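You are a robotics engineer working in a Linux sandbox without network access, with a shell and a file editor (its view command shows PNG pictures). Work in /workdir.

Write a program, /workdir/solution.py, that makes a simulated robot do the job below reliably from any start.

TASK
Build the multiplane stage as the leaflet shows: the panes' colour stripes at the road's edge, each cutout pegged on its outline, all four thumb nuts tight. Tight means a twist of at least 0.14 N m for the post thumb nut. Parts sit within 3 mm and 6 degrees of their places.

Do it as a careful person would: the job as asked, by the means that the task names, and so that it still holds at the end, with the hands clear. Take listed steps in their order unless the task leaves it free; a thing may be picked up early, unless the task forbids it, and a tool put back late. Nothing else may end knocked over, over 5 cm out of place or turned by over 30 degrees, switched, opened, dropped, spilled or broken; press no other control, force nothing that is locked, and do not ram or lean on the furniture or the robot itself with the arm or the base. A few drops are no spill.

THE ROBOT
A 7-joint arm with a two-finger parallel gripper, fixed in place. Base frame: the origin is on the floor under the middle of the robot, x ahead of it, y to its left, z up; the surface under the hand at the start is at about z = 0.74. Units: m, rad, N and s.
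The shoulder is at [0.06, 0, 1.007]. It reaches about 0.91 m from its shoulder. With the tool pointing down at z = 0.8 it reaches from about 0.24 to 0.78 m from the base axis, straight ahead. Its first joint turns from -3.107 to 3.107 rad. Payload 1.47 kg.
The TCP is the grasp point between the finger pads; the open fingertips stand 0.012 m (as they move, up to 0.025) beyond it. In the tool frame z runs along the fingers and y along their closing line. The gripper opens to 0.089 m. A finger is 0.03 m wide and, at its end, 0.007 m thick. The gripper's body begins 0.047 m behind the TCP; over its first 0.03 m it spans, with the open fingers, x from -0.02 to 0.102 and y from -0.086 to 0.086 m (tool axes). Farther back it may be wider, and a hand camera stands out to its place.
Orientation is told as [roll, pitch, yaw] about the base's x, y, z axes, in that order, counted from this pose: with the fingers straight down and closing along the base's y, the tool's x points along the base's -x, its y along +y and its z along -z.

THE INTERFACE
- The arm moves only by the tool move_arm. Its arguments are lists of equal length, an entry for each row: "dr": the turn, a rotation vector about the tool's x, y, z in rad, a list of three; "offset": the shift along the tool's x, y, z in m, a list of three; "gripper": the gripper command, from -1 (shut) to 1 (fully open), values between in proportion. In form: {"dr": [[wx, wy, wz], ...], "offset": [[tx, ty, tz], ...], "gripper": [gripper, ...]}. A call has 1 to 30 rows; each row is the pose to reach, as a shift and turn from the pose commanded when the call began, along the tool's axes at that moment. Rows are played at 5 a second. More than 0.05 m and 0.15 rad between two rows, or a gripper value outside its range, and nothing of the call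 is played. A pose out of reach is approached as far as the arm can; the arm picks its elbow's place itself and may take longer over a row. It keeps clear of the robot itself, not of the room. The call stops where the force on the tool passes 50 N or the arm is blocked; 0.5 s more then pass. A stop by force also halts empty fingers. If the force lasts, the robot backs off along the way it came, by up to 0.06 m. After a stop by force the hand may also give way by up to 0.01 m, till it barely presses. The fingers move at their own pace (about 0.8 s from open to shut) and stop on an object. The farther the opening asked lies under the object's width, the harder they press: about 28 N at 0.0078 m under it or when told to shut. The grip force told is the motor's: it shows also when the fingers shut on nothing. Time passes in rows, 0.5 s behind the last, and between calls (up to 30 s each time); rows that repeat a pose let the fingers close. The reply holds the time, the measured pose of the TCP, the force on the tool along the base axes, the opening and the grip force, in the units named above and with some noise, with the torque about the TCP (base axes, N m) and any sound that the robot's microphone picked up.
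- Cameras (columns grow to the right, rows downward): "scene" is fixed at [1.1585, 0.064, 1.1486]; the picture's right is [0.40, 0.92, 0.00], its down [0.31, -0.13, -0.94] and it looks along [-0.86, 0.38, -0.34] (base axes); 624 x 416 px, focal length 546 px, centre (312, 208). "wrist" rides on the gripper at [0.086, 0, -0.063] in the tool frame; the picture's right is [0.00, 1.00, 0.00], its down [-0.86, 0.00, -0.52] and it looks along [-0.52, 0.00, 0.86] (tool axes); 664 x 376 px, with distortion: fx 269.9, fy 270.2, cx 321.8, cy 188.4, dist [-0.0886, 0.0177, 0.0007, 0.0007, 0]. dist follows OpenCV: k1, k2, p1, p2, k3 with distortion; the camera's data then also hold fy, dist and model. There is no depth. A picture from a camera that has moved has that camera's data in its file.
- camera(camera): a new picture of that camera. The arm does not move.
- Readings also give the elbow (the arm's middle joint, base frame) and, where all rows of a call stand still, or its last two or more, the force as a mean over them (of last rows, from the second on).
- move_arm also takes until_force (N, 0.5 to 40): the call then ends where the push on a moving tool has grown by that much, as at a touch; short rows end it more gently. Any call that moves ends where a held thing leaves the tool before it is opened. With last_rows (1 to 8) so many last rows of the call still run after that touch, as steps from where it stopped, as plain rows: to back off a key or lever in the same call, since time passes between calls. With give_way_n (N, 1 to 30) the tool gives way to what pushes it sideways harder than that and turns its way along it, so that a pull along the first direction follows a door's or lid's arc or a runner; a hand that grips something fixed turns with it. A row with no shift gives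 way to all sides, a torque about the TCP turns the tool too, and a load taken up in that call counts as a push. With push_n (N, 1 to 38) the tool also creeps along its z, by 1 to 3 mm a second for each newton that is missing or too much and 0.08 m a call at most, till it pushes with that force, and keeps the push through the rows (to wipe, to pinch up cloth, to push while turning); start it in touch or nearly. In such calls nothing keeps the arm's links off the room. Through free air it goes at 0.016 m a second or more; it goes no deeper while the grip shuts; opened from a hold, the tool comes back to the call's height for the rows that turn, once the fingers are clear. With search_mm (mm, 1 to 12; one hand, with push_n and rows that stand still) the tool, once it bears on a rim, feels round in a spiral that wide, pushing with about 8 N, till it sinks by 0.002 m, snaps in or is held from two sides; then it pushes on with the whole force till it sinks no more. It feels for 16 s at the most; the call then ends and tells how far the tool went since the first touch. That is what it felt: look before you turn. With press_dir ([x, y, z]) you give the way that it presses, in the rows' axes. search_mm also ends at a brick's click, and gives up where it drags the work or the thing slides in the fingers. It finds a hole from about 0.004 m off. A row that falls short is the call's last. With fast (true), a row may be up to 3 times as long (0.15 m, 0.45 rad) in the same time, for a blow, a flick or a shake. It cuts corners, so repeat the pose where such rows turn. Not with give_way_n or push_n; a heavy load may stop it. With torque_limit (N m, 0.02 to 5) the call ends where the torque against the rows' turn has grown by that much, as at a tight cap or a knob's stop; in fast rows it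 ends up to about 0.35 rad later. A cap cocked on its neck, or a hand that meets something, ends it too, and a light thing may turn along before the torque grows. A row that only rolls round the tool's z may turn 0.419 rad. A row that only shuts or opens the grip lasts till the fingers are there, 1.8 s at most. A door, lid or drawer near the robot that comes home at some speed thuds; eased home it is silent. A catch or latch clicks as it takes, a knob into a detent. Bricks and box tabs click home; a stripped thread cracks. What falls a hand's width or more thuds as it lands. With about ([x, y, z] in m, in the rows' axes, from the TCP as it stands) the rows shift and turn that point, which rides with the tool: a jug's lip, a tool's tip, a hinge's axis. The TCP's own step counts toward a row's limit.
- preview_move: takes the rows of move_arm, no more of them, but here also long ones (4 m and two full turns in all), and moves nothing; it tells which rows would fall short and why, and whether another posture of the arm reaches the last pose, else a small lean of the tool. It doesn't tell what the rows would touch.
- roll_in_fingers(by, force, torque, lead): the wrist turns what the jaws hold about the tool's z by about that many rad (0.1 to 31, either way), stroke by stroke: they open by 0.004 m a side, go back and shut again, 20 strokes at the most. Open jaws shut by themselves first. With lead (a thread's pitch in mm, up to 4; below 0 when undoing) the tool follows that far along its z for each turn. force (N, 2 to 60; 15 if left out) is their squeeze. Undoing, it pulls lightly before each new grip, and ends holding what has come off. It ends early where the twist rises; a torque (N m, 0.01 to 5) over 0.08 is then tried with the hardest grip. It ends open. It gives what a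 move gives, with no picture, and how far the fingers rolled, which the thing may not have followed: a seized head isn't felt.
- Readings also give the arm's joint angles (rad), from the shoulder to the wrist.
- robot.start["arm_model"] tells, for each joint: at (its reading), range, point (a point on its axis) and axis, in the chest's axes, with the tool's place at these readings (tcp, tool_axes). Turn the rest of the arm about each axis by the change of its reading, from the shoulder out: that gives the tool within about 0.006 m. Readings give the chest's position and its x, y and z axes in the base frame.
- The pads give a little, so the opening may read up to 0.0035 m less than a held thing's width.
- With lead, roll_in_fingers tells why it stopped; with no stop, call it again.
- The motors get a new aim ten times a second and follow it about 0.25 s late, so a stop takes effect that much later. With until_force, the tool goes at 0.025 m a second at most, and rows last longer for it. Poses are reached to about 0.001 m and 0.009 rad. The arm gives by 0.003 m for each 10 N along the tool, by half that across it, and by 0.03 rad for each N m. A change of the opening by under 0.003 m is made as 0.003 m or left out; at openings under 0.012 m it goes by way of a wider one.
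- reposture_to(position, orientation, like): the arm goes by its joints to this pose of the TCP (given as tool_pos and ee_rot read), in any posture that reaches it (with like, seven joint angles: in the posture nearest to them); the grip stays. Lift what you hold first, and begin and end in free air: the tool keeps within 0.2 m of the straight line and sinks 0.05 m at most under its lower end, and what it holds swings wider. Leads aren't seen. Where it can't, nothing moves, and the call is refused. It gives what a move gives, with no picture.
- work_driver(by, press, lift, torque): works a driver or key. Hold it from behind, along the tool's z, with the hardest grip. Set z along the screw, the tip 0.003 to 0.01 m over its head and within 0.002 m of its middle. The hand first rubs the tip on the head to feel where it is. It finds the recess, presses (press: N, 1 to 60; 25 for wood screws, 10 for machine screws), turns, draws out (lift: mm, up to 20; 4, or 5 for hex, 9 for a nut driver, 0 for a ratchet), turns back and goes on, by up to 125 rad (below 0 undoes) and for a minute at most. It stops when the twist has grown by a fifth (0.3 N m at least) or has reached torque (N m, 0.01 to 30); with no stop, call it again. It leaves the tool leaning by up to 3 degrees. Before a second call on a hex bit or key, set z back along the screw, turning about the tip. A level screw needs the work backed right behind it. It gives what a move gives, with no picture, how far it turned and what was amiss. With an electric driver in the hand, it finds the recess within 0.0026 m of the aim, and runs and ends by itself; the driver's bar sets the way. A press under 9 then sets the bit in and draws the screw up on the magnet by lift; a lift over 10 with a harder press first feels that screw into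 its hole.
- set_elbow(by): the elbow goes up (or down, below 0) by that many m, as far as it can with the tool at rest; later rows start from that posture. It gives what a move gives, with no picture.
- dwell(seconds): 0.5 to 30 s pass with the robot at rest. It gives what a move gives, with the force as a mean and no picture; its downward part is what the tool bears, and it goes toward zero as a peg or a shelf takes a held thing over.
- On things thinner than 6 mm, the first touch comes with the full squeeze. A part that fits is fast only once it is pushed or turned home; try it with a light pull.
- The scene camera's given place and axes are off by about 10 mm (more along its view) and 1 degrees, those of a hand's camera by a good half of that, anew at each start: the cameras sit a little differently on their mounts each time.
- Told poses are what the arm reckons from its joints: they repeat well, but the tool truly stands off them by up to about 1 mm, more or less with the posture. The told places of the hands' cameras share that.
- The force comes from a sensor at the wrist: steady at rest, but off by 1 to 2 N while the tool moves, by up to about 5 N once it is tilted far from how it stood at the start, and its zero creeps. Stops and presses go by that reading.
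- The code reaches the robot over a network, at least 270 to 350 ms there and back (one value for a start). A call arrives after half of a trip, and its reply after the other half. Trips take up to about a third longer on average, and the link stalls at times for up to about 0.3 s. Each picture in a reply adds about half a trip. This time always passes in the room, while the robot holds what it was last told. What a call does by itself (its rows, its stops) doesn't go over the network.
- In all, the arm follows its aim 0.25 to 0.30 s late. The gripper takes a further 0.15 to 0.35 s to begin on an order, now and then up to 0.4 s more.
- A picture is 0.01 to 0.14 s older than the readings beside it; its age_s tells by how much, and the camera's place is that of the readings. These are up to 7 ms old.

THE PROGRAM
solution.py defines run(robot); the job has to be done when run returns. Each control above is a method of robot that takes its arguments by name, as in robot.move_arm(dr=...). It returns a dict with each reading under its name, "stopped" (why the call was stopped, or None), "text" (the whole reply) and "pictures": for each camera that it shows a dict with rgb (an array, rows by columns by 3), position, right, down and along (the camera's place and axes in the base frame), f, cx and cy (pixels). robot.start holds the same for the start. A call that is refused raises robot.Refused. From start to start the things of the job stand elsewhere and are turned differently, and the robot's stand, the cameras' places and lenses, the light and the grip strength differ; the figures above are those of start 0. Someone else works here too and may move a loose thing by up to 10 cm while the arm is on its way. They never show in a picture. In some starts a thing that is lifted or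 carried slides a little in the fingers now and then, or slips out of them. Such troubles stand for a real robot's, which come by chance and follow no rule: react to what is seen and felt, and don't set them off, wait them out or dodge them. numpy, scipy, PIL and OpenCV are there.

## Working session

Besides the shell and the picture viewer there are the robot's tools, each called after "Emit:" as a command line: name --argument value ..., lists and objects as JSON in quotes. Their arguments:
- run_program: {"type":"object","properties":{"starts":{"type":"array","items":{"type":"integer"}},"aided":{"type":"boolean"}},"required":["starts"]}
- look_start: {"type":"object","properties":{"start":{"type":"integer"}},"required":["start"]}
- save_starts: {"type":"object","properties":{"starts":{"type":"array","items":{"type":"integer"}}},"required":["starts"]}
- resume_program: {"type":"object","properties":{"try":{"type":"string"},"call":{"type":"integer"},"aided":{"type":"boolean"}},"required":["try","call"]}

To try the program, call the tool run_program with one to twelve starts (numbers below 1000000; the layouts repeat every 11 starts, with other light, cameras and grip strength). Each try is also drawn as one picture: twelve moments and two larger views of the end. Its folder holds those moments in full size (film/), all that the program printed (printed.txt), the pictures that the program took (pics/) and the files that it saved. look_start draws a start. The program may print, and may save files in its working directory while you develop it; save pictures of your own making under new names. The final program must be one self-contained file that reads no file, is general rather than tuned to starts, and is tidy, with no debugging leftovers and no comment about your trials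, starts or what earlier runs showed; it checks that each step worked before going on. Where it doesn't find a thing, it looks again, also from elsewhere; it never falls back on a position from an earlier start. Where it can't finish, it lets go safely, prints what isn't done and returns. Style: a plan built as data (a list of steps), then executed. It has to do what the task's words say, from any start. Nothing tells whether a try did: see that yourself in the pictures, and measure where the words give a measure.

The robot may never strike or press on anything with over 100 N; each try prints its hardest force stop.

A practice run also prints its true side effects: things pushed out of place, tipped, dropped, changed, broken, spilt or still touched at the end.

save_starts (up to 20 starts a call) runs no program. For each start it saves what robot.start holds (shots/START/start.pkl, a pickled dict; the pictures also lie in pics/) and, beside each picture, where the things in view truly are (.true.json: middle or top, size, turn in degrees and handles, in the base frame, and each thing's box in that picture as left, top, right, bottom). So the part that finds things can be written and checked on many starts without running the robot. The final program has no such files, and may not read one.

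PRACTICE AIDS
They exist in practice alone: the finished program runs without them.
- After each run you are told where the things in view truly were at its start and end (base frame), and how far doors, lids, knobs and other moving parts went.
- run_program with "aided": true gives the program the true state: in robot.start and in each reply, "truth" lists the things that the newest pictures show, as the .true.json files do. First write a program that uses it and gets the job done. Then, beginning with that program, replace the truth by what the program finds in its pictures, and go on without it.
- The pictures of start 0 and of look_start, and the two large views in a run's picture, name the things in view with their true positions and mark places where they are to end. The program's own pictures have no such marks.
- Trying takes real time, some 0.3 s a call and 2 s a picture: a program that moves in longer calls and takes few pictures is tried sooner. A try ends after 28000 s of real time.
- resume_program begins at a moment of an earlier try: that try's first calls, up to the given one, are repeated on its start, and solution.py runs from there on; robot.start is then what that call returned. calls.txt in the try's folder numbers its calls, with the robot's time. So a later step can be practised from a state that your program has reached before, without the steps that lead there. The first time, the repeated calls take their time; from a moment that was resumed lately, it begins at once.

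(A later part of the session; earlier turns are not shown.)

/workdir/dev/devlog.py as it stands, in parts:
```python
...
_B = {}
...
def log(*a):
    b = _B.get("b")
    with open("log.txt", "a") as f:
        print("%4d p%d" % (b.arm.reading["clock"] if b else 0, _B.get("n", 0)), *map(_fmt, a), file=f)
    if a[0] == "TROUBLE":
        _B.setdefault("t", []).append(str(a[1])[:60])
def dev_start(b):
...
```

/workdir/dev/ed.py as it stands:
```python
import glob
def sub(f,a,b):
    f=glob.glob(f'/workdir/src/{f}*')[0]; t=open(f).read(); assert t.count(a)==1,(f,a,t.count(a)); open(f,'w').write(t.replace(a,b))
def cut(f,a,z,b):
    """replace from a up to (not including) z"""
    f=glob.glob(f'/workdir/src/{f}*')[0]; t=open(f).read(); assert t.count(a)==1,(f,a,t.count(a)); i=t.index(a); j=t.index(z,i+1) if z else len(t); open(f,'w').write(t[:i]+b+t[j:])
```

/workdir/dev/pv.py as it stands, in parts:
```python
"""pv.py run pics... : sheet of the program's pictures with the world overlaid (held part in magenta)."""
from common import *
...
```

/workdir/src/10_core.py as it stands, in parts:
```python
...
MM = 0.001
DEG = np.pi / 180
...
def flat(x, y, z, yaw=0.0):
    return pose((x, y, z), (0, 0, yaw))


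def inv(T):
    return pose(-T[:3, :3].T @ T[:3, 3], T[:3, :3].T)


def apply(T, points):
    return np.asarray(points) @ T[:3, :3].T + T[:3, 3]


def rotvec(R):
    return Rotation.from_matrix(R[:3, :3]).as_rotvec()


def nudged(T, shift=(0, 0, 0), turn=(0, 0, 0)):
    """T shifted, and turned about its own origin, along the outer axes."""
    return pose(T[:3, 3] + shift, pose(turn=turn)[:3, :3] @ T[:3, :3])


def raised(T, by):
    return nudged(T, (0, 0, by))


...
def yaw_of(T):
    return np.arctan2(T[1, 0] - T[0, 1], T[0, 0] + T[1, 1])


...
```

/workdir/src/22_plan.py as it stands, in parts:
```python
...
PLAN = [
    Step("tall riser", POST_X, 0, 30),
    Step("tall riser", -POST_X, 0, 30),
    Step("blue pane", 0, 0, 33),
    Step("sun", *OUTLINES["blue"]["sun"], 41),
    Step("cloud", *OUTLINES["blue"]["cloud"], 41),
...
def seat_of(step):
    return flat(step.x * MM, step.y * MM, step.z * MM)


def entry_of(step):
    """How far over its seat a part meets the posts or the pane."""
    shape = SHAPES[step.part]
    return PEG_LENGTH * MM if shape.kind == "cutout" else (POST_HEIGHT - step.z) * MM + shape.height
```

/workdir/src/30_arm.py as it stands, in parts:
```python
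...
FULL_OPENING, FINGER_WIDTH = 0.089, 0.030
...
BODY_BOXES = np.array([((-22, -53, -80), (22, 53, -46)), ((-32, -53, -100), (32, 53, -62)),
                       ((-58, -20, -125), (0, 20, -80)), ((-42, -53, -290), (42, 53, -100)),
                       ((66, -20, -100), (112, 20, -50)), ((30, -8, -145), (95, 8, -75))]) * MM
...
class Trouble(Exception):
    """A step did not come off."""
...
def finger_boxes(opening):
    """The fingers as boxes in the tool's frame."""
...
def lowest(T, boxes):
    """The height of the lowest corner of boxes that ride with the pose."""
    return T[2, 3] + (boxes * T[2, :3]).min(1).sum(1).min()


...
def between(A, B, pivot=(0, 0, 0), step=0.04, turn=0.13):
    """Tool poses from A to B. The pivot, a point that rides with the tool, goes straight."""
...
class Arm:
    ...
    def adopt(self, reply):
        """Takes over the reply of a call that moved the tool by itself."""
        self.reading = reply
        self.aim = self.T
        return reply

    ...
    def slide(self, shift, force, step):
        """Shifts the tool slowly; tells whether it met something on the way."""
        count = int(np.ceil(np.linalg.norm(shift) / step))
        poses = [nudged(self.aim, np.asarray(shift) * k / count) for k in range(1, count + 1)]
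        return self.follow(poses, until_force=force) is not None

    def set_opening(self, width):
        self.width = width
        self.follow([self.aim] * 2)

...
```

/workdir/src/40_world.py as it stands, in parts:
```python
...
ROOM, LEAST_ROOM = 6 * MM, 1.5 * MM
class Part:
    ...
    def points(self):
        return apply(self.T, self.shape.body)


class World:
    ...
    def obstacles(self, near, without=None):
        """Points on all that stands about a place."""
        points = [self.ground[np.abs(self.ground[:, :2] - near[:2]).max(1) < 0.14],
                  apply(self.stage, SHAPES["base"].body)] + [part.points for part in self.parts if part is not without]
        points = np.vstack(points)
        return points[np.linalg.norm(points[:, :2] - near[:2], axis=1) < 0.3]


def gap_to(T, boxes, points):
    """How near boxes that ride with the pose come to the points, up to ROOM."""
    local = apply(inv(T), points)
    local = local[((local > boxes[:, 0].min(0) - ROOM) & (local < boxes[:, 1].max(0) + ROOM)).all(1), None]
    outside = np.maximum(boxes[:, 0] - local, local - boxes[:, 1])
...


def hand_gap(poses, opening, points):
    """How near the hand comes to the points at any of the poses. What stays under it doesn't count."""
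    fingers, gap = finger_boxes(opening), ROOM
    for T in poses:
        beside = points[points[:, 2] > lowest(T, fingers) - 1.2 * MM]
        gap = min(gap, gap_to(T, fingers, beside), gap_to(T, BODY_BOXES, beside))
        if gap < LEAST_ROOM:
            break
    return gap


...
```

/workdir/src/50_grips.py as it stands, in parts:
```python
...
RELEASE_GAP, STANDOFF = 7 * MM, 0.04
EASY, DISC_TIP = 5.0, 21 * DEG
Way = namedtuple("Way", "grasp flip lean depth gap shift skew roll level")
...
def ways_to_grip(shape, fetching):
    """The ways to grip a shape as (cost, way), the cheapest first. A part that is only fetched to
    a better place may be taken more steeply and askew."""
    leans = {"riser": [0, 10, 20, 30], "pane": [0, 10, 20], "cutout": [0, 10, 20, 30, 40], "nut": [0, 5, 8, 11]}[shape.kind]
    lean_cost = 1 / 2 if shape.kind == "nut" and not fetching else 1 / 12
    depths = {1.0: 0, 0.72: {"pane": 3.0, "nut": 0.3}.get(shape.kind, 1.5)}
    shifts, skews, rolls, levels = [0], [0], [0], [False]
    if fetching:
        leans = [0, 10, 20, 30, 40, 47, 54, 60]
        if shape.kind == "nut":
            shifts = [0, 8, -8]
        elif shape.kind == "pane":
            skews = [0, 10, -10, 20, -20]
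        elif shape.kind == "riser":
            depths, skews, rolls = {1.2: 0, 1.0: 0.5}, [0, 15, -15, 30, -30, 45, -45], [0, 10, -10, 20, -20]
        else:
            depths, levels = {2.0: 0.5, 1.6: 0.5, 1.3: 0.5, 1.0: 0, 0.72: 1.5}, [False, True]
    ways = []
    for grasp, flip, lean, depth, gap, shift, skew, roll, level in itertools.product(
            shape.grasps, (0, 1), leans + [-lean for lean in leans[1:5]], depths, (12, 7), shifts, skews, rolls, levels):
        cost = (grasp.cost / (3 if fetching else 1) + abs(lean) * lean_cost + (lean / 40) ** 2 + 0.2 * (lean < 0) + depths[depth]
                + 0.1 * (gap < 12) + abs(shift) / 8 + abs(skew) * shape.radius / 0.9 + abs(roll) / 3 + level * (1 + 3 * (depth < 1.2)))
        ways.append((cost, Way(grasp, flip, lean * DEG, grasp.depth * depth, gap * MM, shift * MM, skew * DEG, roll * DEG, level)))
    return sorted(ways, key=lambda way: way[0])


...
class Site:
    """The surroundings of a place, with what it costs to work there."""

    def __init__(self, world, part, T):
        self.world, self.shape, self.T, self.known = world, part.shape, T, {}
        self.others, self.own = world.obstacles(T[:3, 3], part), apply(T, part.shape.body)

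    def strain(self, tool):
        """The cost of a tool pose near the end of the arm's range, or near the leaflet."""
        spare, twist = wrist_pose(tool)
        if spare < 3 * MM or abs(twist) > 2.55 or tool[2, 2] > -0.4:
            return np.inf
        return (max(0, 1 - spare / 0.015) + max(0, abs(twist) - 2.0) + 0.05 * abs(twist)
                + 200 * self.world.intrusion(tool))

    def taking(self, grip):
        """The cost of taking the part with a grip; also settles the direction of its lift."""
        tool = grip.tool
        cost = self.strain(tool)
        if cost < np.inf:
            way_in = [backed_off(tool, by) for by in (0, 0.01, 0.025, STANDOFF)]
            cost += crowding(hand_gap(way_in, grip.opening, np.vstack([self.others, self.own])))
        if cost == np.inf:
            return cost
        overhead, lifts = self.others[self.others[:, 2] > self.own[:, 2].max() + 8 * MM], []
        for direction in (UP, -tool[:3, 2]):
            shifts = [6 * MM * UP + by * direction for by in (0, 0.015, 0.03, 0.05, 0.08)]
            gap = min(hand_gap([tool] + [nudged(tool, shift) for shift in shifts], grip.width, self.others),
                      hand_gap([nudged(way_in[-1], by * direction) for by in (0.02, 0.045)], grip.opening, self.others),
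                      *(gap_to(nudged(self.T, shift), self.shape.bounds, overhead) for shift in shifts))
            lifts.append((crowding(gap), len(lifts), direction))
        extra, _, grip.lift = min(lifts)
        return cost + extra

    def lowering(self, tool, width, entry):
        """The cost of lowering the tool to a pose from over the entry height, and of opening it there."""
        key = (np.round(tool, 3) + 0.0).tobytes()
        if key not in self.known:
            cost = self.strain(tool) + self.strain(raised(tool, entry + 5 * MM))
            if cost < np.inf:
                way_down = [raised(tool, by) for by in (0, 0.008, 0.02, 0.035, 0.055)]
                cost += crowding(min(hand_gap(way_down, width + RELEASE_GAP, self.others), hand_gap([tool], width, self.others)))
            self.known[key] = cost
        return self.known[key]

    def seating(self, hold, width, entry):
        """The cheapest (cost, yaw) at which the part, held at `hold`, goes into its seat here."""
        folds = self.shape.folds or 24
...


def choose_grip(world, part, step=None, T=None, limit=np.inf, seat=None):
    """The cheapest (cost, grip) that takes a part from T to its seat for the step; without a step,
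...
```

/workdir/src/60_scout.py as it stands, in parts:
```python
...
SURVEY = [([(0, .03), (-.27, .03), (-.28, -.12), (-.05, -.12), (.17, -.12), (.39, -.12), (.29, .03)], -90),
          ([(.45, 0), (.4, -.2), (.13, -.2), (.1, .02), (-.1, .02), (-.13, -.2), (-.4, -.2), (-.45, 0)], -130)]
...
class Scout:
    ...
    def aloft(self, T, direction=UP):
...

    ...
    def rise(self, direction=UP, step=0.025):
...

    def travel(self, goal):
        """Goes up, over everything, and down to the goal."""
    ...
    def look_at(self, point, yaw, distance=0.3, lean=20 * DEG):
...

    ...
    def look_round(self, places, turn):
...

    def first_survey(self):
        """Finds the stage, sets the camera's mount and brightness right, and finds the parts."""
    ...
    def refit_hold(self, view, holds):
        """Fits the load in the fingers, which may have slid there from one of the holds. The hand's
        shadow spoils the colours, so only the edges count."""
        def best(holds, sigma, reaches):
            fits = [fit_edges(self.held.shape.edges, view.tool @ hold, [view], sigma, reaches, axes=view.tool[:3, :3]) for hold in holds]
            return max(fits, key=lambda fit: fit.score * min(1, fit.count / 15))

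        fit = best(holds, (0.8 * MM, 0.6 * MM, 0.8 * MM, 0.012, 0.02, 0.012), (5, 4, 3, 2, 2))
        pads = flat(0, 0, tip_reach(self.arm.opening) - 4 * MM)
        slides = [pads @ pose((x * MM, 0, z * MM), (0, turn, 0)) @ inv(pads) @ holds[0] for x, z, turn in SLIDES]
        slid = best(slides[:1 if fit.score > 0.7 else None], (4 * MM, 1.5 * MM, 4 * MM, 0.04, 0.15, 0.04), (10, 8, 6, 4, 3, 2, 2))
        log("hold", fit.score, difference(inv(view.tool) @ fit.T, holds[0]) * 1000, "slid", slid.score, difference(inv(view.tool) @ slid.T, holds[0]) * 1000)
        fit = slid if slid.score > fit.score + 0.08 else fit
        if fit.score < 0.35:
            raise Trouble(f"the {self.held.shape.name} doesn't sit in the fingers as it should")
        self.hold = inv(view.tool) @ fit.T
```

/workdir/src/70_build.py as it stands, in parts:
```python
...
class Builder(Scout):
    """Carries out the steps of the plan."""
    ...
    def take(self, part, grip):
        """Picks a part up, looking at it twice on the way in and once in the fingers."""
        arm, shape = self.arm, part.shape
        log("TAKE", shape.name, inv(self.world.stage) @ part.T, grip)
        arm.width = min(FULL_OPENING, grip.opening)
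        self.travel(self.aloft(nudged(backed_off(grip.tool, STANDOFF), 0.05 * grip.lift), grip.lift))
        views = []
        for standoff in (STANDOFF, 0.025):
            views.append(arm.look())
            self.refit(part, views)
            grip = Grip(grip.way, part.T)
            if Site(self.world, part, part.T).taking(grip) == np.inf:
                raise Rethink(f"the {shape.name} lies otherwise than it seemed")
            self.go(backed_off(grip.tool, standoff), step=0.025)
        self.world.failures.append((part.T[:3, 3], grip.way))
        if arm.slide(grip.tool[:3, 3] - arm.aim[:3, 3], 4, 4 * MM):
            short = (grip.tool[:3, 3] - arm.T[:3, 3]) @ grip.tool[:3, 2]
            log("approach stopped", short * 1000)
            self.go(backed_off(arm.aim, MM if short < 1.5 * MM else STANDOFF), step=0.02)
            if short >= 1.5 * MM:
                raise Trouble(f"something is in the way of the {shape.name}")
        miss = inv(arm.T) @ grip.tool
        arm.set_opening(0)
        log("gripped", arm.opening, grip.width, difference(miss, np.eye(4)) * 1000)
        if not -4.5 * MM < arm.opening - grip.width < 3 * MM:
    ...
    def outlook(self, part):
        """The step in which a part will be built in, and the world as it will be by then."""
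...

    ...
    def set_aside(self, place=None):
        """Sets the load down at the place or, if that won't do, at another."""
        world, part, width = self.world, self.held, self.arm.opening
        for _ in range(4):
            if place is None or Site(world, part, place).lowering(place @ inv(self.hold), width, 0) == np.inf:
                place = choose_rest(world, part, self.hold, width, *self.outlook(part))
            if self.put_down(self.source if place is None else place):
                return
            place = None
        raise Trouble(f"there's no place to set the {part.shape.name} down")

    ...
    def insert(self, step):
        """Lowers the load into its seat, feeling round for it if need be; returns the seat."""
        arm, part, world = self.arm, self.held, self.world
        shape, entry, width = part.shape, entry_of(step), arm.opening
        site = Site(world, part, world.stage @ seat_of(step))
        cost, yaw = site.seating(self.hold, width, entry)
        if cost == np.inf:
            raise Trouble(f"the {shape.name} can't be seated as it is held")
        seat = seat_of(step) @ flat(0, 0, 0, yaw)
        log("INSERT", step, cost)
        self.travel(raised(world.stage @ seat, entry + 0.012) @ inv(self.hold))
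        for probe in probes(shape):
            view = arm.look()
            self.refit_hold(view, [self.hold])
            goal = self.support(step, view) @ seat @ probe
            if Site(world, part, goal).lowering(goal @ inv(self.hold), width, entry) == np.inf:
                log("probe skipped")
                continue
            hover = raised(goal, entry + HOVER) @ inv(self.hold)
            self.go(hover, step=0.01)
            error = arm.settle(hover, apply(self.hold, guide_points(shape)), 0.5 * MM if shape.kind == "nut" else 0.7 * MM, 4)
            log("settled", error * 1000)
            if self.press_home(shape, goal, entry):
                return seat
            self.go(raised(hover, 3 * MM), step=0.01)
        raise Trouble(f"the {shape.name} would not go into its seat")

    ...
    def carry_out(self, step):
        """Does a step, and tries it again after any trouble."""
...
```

View /workdir/runs/013_start49/film.png

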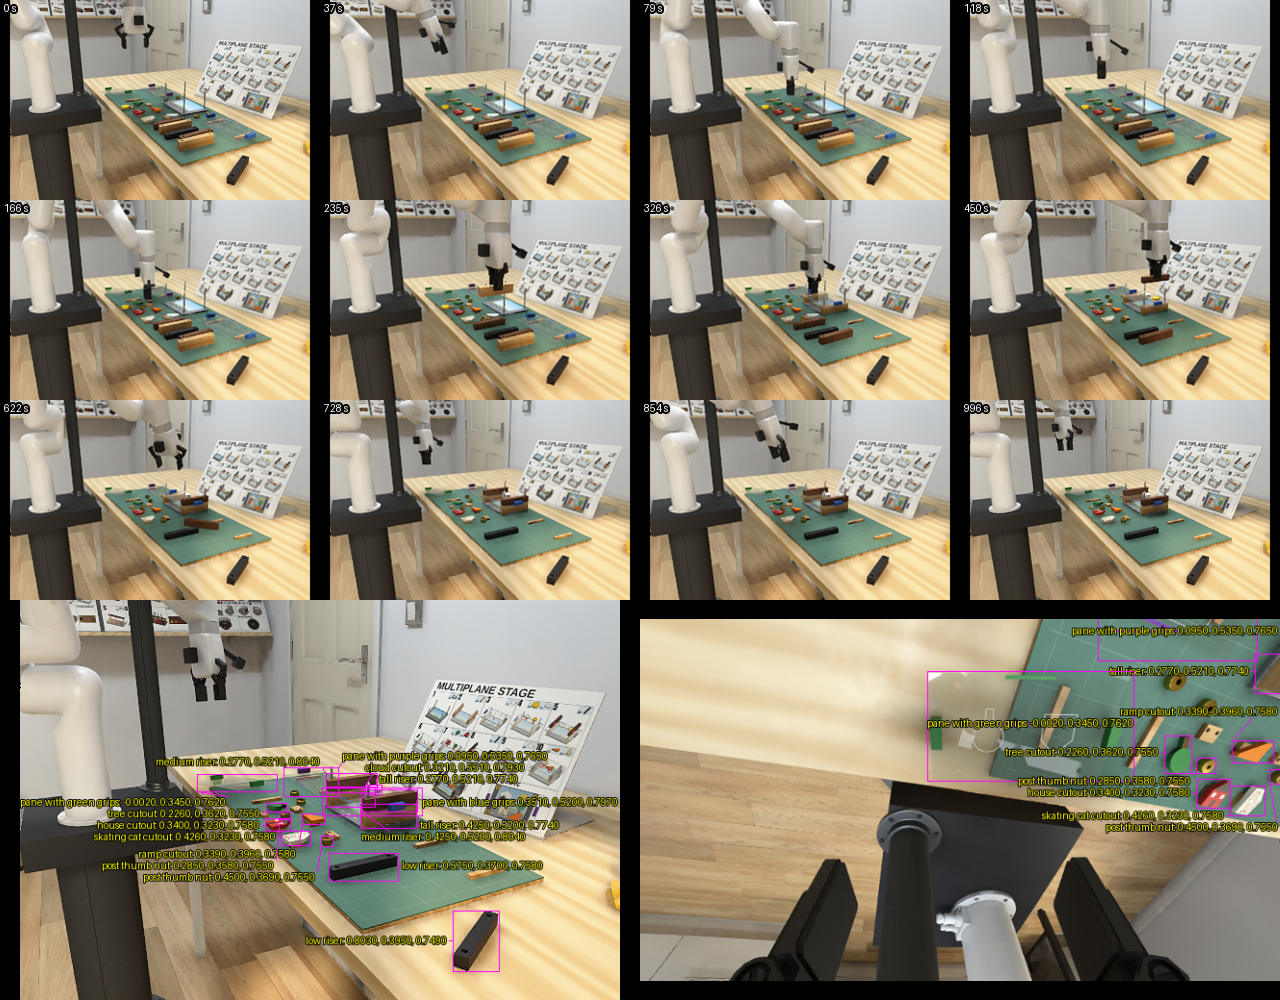

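```bash
cd /workdir/dev
python - <<'E'
from ed import *
cut('40','def hand_gap(',None,'''def hand_gap(poses, opening, points, under):
    """How near the hand comes to the points at any of the poses. What stays so far under it doesn't count."""
    fingers, gap = finger_boxes(opening), ROOM
    for T in poses:
        beside = points[points[:, 2] > lowest(T, fingers) - under]
        gap = min(gap, gap_to(T, fingers, beside), gap_to(T, BODY_BOXES, beside))
        if gap == 0:
            break
    return gap
''')
sub('50','''    """The surroundings of a place, with what it costs to work there."""

    def __init__(self, world, part, T):
        self.world, self.shape, self.T, self.known = world, part.shape, T, {}
        self.others, self.own = world.obstacles(T[:3, 3], part), apply(T, part.shape.body)
''','''    """The surroundings of a place, with what it costs to work there. Plans keep the whole of
    their margins; work under way may use up most of them."""

    def __init__(self, world, part, T, margin=1.0):
        self.world, self.shape, self.T, self.margin, self.known = world, part.shape, T, margin, {}
        self.others, self.own = world.obstacles(T[:3, 3], part), apply(T, part.shape.body)

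    def gap(self, poses, opening, points=None):
        return hand_gap(poses, opening, self.others if points is None else points, 1.2 * MM * self.margin)

    def crowding(self, gap):
        return np.inf if gap < LEAST_ROOM * self.margin else 4 * (1 - gap / ROOM) ** 2 + (1 - gap / ROOM)
''')
sub('50','if spare < 3 * MM or abs(twist) > 2.55 or','if spare < 3 * MM * self.margin or abs(twist) > 2.85 - 0.3 * self.margin or')
sub('50','cost += crowding(hand_gap(way_in,','cost += self.crowding(self.gap(way_in,')
sub('50','''min(hand_gap([tool] + [nudged(tool, shift) for shift in shifts], grip.width, self.others),
                      hand_gap([nudged(way_in[-1], by * direction) for by in (0.02, 0.045)], grip.opening, self.others),''','''min(self.gap([tool] + [nudged(tool, shift) for shift in shifts], grip.width),
                      self.gap([nudged(way_in[-1], by * direction) for by in (0.02, 0.045)], grip.opening),''')
sub('50','lifts.append((crowding(gap)','lifts.append((self.crowding(gap)')
sub('50','cost += crowding(min(hand_gap(way_down, width + RELEASE_GAP, self.others), hand_gap([tool], width, self.others)))','cost += self.crowding(min(self.gap(way_down, width + RELEASE_GAP), self.gap([tool], width)))')
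sub('50','EASY, DISC_TIP = 5.0, 21 * DEG','EASY, UNDER_WAY, DISC_TIP = 5.0, 0.1, 21 * DEG')
sub('50','depths = {1.0: 0, 0.72: {"pane": 3.0, "nut": 0.3}.get(shape.kind, 1.5)}','depths = {1.0: 0, 0.68: {"pane": 3.0, "nut": 0.3}.get(shape.kind, 1.5)}')
sub('70','if Site(self.world, part, part.T).taking(grip) == np.inf:','if Site(self.world, part, part.T, UNDER_WAY).taking(grip) == np.inf:')
sub('70','if place is None or Site(world, part, place).lowering','if place is None or Site(world, part, place, UNDER_WAY).lowering')
sub('70','site = Site(world, part, world.stage @ seat_of(step))','site = Site(world, part, world.stage @ seat_of(step), UNDER_WAY)')
sub('70','if Site(world, part, goal).lowering','if Site(world, part, goal, UNDER_WAY).lowering')
sub('70','''        self.world.failures.append((part.T[:3, 3], grip.way))
        if arm.slide(''','''        if arm.slide(''')
sub('70','''        arm.width = min(FULL_OPENING, grip.opening)
        self.travel(''','''        self.world.failures.append((part.T[:3, 3], grip.way))
        arm.width = min(FULL_OPENING, grip.opening)
        self.travel(''')
sub('60','if fit.score < 0.35:\n            raise Trouble(f"the {self.held','if fit.score < 0.2:\n            raise Trouble(f"the {self.held')
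sub('60','fit = slid if slid.score > fit.score + 0.08 else fit','fit = slid if slid.score > fit.score + 0.12 else fit')
E
cat > x5.py <<'E'


def run(robot):
    camera = robot.camera
    class R:
        def __getattr__(s, k): return getattr(robot, k)
        def camera(s, **k):
            r = camera(**k); _B.setdefault("truth", []).append(r.get("truth")); pickle.dump(_B["truth"], open("truth.pkl", "wb")); return r
    b = Builder(R()); dev_start(b); arm = b.arm
    rng = np.random.default_rng(int(robot.start["pictures"]["wrist"]["rgb"][::7, ::7].sum()))
    b.first_survey(); w = b.world
    nb = int(rng.choice([0, 2, 5, 7]))
    try:
        for step in PLAN[:nb]:
            b.carry_out(step)
    except Trouble as t:
        log("TROUBLE", t)
    kinds = list(rng.permutation(["riser", "riser", "cutout", "cutout", "nut", "nut"])) + ["pane"]
    dropped = []
    for kind in kinds:
        ps = [p for p in w.loose if p.shape.kind == kind]
        for k in rng.permutation(len(ps))[:3]:
            part = ps[k]; step = b.outlook(part)[0]
            grip = choose_grip(w, part, step, limit=6)[1]
            if grip: break
        else: continue
        try:
            b.take(part, grip)
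            cost, yaw = Site(w, part, w.stage @ seat_of(step), UNDER_WAY).seating(b.hold, arm.opening, entry_of(step))
            goal = b.aloft(raised(w.stage @ seat_of(step) @ flat(0, 0, 0, yaw), entry_of(step) + 0.012) @ inv(b.hold))
            way = [arm.aim]
            for T in map(b.aloft, between(arm.aim, goal, b.hold[:3, 3])): way += between(way[-1], T, step=0.049, turn=0.148)
            way = way[1:27]; r = int(rng.integers(-2, max(1, len(way) - 3)))
            if r < 0:
                way = [arm.aim] * 3; r = 0
            way = way[:r + 4]
            rows = [inv(arm.aim) @ T for T in way]
            g = float(2 * (arm.opening + 0.012) / FULL_OPENING - 1)
            arm.adopt(robot.move_arm(dr=[rotvec(x).tolist() for x in rows], offset=[x[:3, 3].tolist() for x in rows], gripper=[-1.0 if i < r else g for i in range(len(rows))]))
            arm.width = arm.opening
            log("DROPPED", part.shape.name, r, len(way), inv(w.stage) @ arm.T @ b.hold)
        except Trouble as t:
            log("TROUBLE", t)
            if arm.opening > 3 * MM and b.held: arm.set_opening(arm.opening + 0.012)
        b.held = None; w.parts.remove(part); dropped.append(part.shape.name)
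        try: b.rise()
        except Trouble: pass
    arm.width = FULL_OPENING
    log("SURVEY"); n0 = len(_B["truth"])
    for places, turn in SURVEY: b.look_round(places, turn)
    things = {}
    for tr in _B["truth"][n0:]:
        for t in tr or []:
            things[t["name"], tuple(np.round(t["centre"], 2))] = t
    for t in things.values():
        c = np.array(t["centre"])
        if any(x in t["name"] for x in ("riser", "cutout", "pane", "nut")) and c[2] > 0.7 and not any(
                np.linalg.norm(p.T[:2, 3] - c[:2]) < 0.008 and p.shape.name.split()[0].replace("thumb", "nut") in t["name"] for p in w.parts):
            log("CLOSE", t["name"], (apply(inv(w.stage), c) * 1000), t["yaw"], t["tilt"], t["size"])
            for turn in (-130, -50):
                try: b.look_at(c, yaw_of(w.stage) + turn * DEG, 0.19)
                except Trouble as e: log("TROUBLE", e)
    print(nb, dropped)
E
cd ..; python dev/build.py dev dev/x5.py 2>&1 | tail -3; cat dev/build.py; python -c "import solution"
```

```text
1837 lines
import glob,sys,re
t=''.join(open(f).read() for f in sorted(glob.glob('/workdir/src/*.py')))
if len(sys.argv)>1:
    t+=open('/workdir/dev/devlog.py').read()+''.join(open(f).read() for f in sys.argv[2:])
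else:
    t='\n'.join(l for l in t.split('\n') if not re.match(r'\s*log\(',l) and not l.endswith('# dev'))
compile(t,'s','exec'); open('/workdir/solution.py','w').write(t); print(t.count('\n'),'lines')
```

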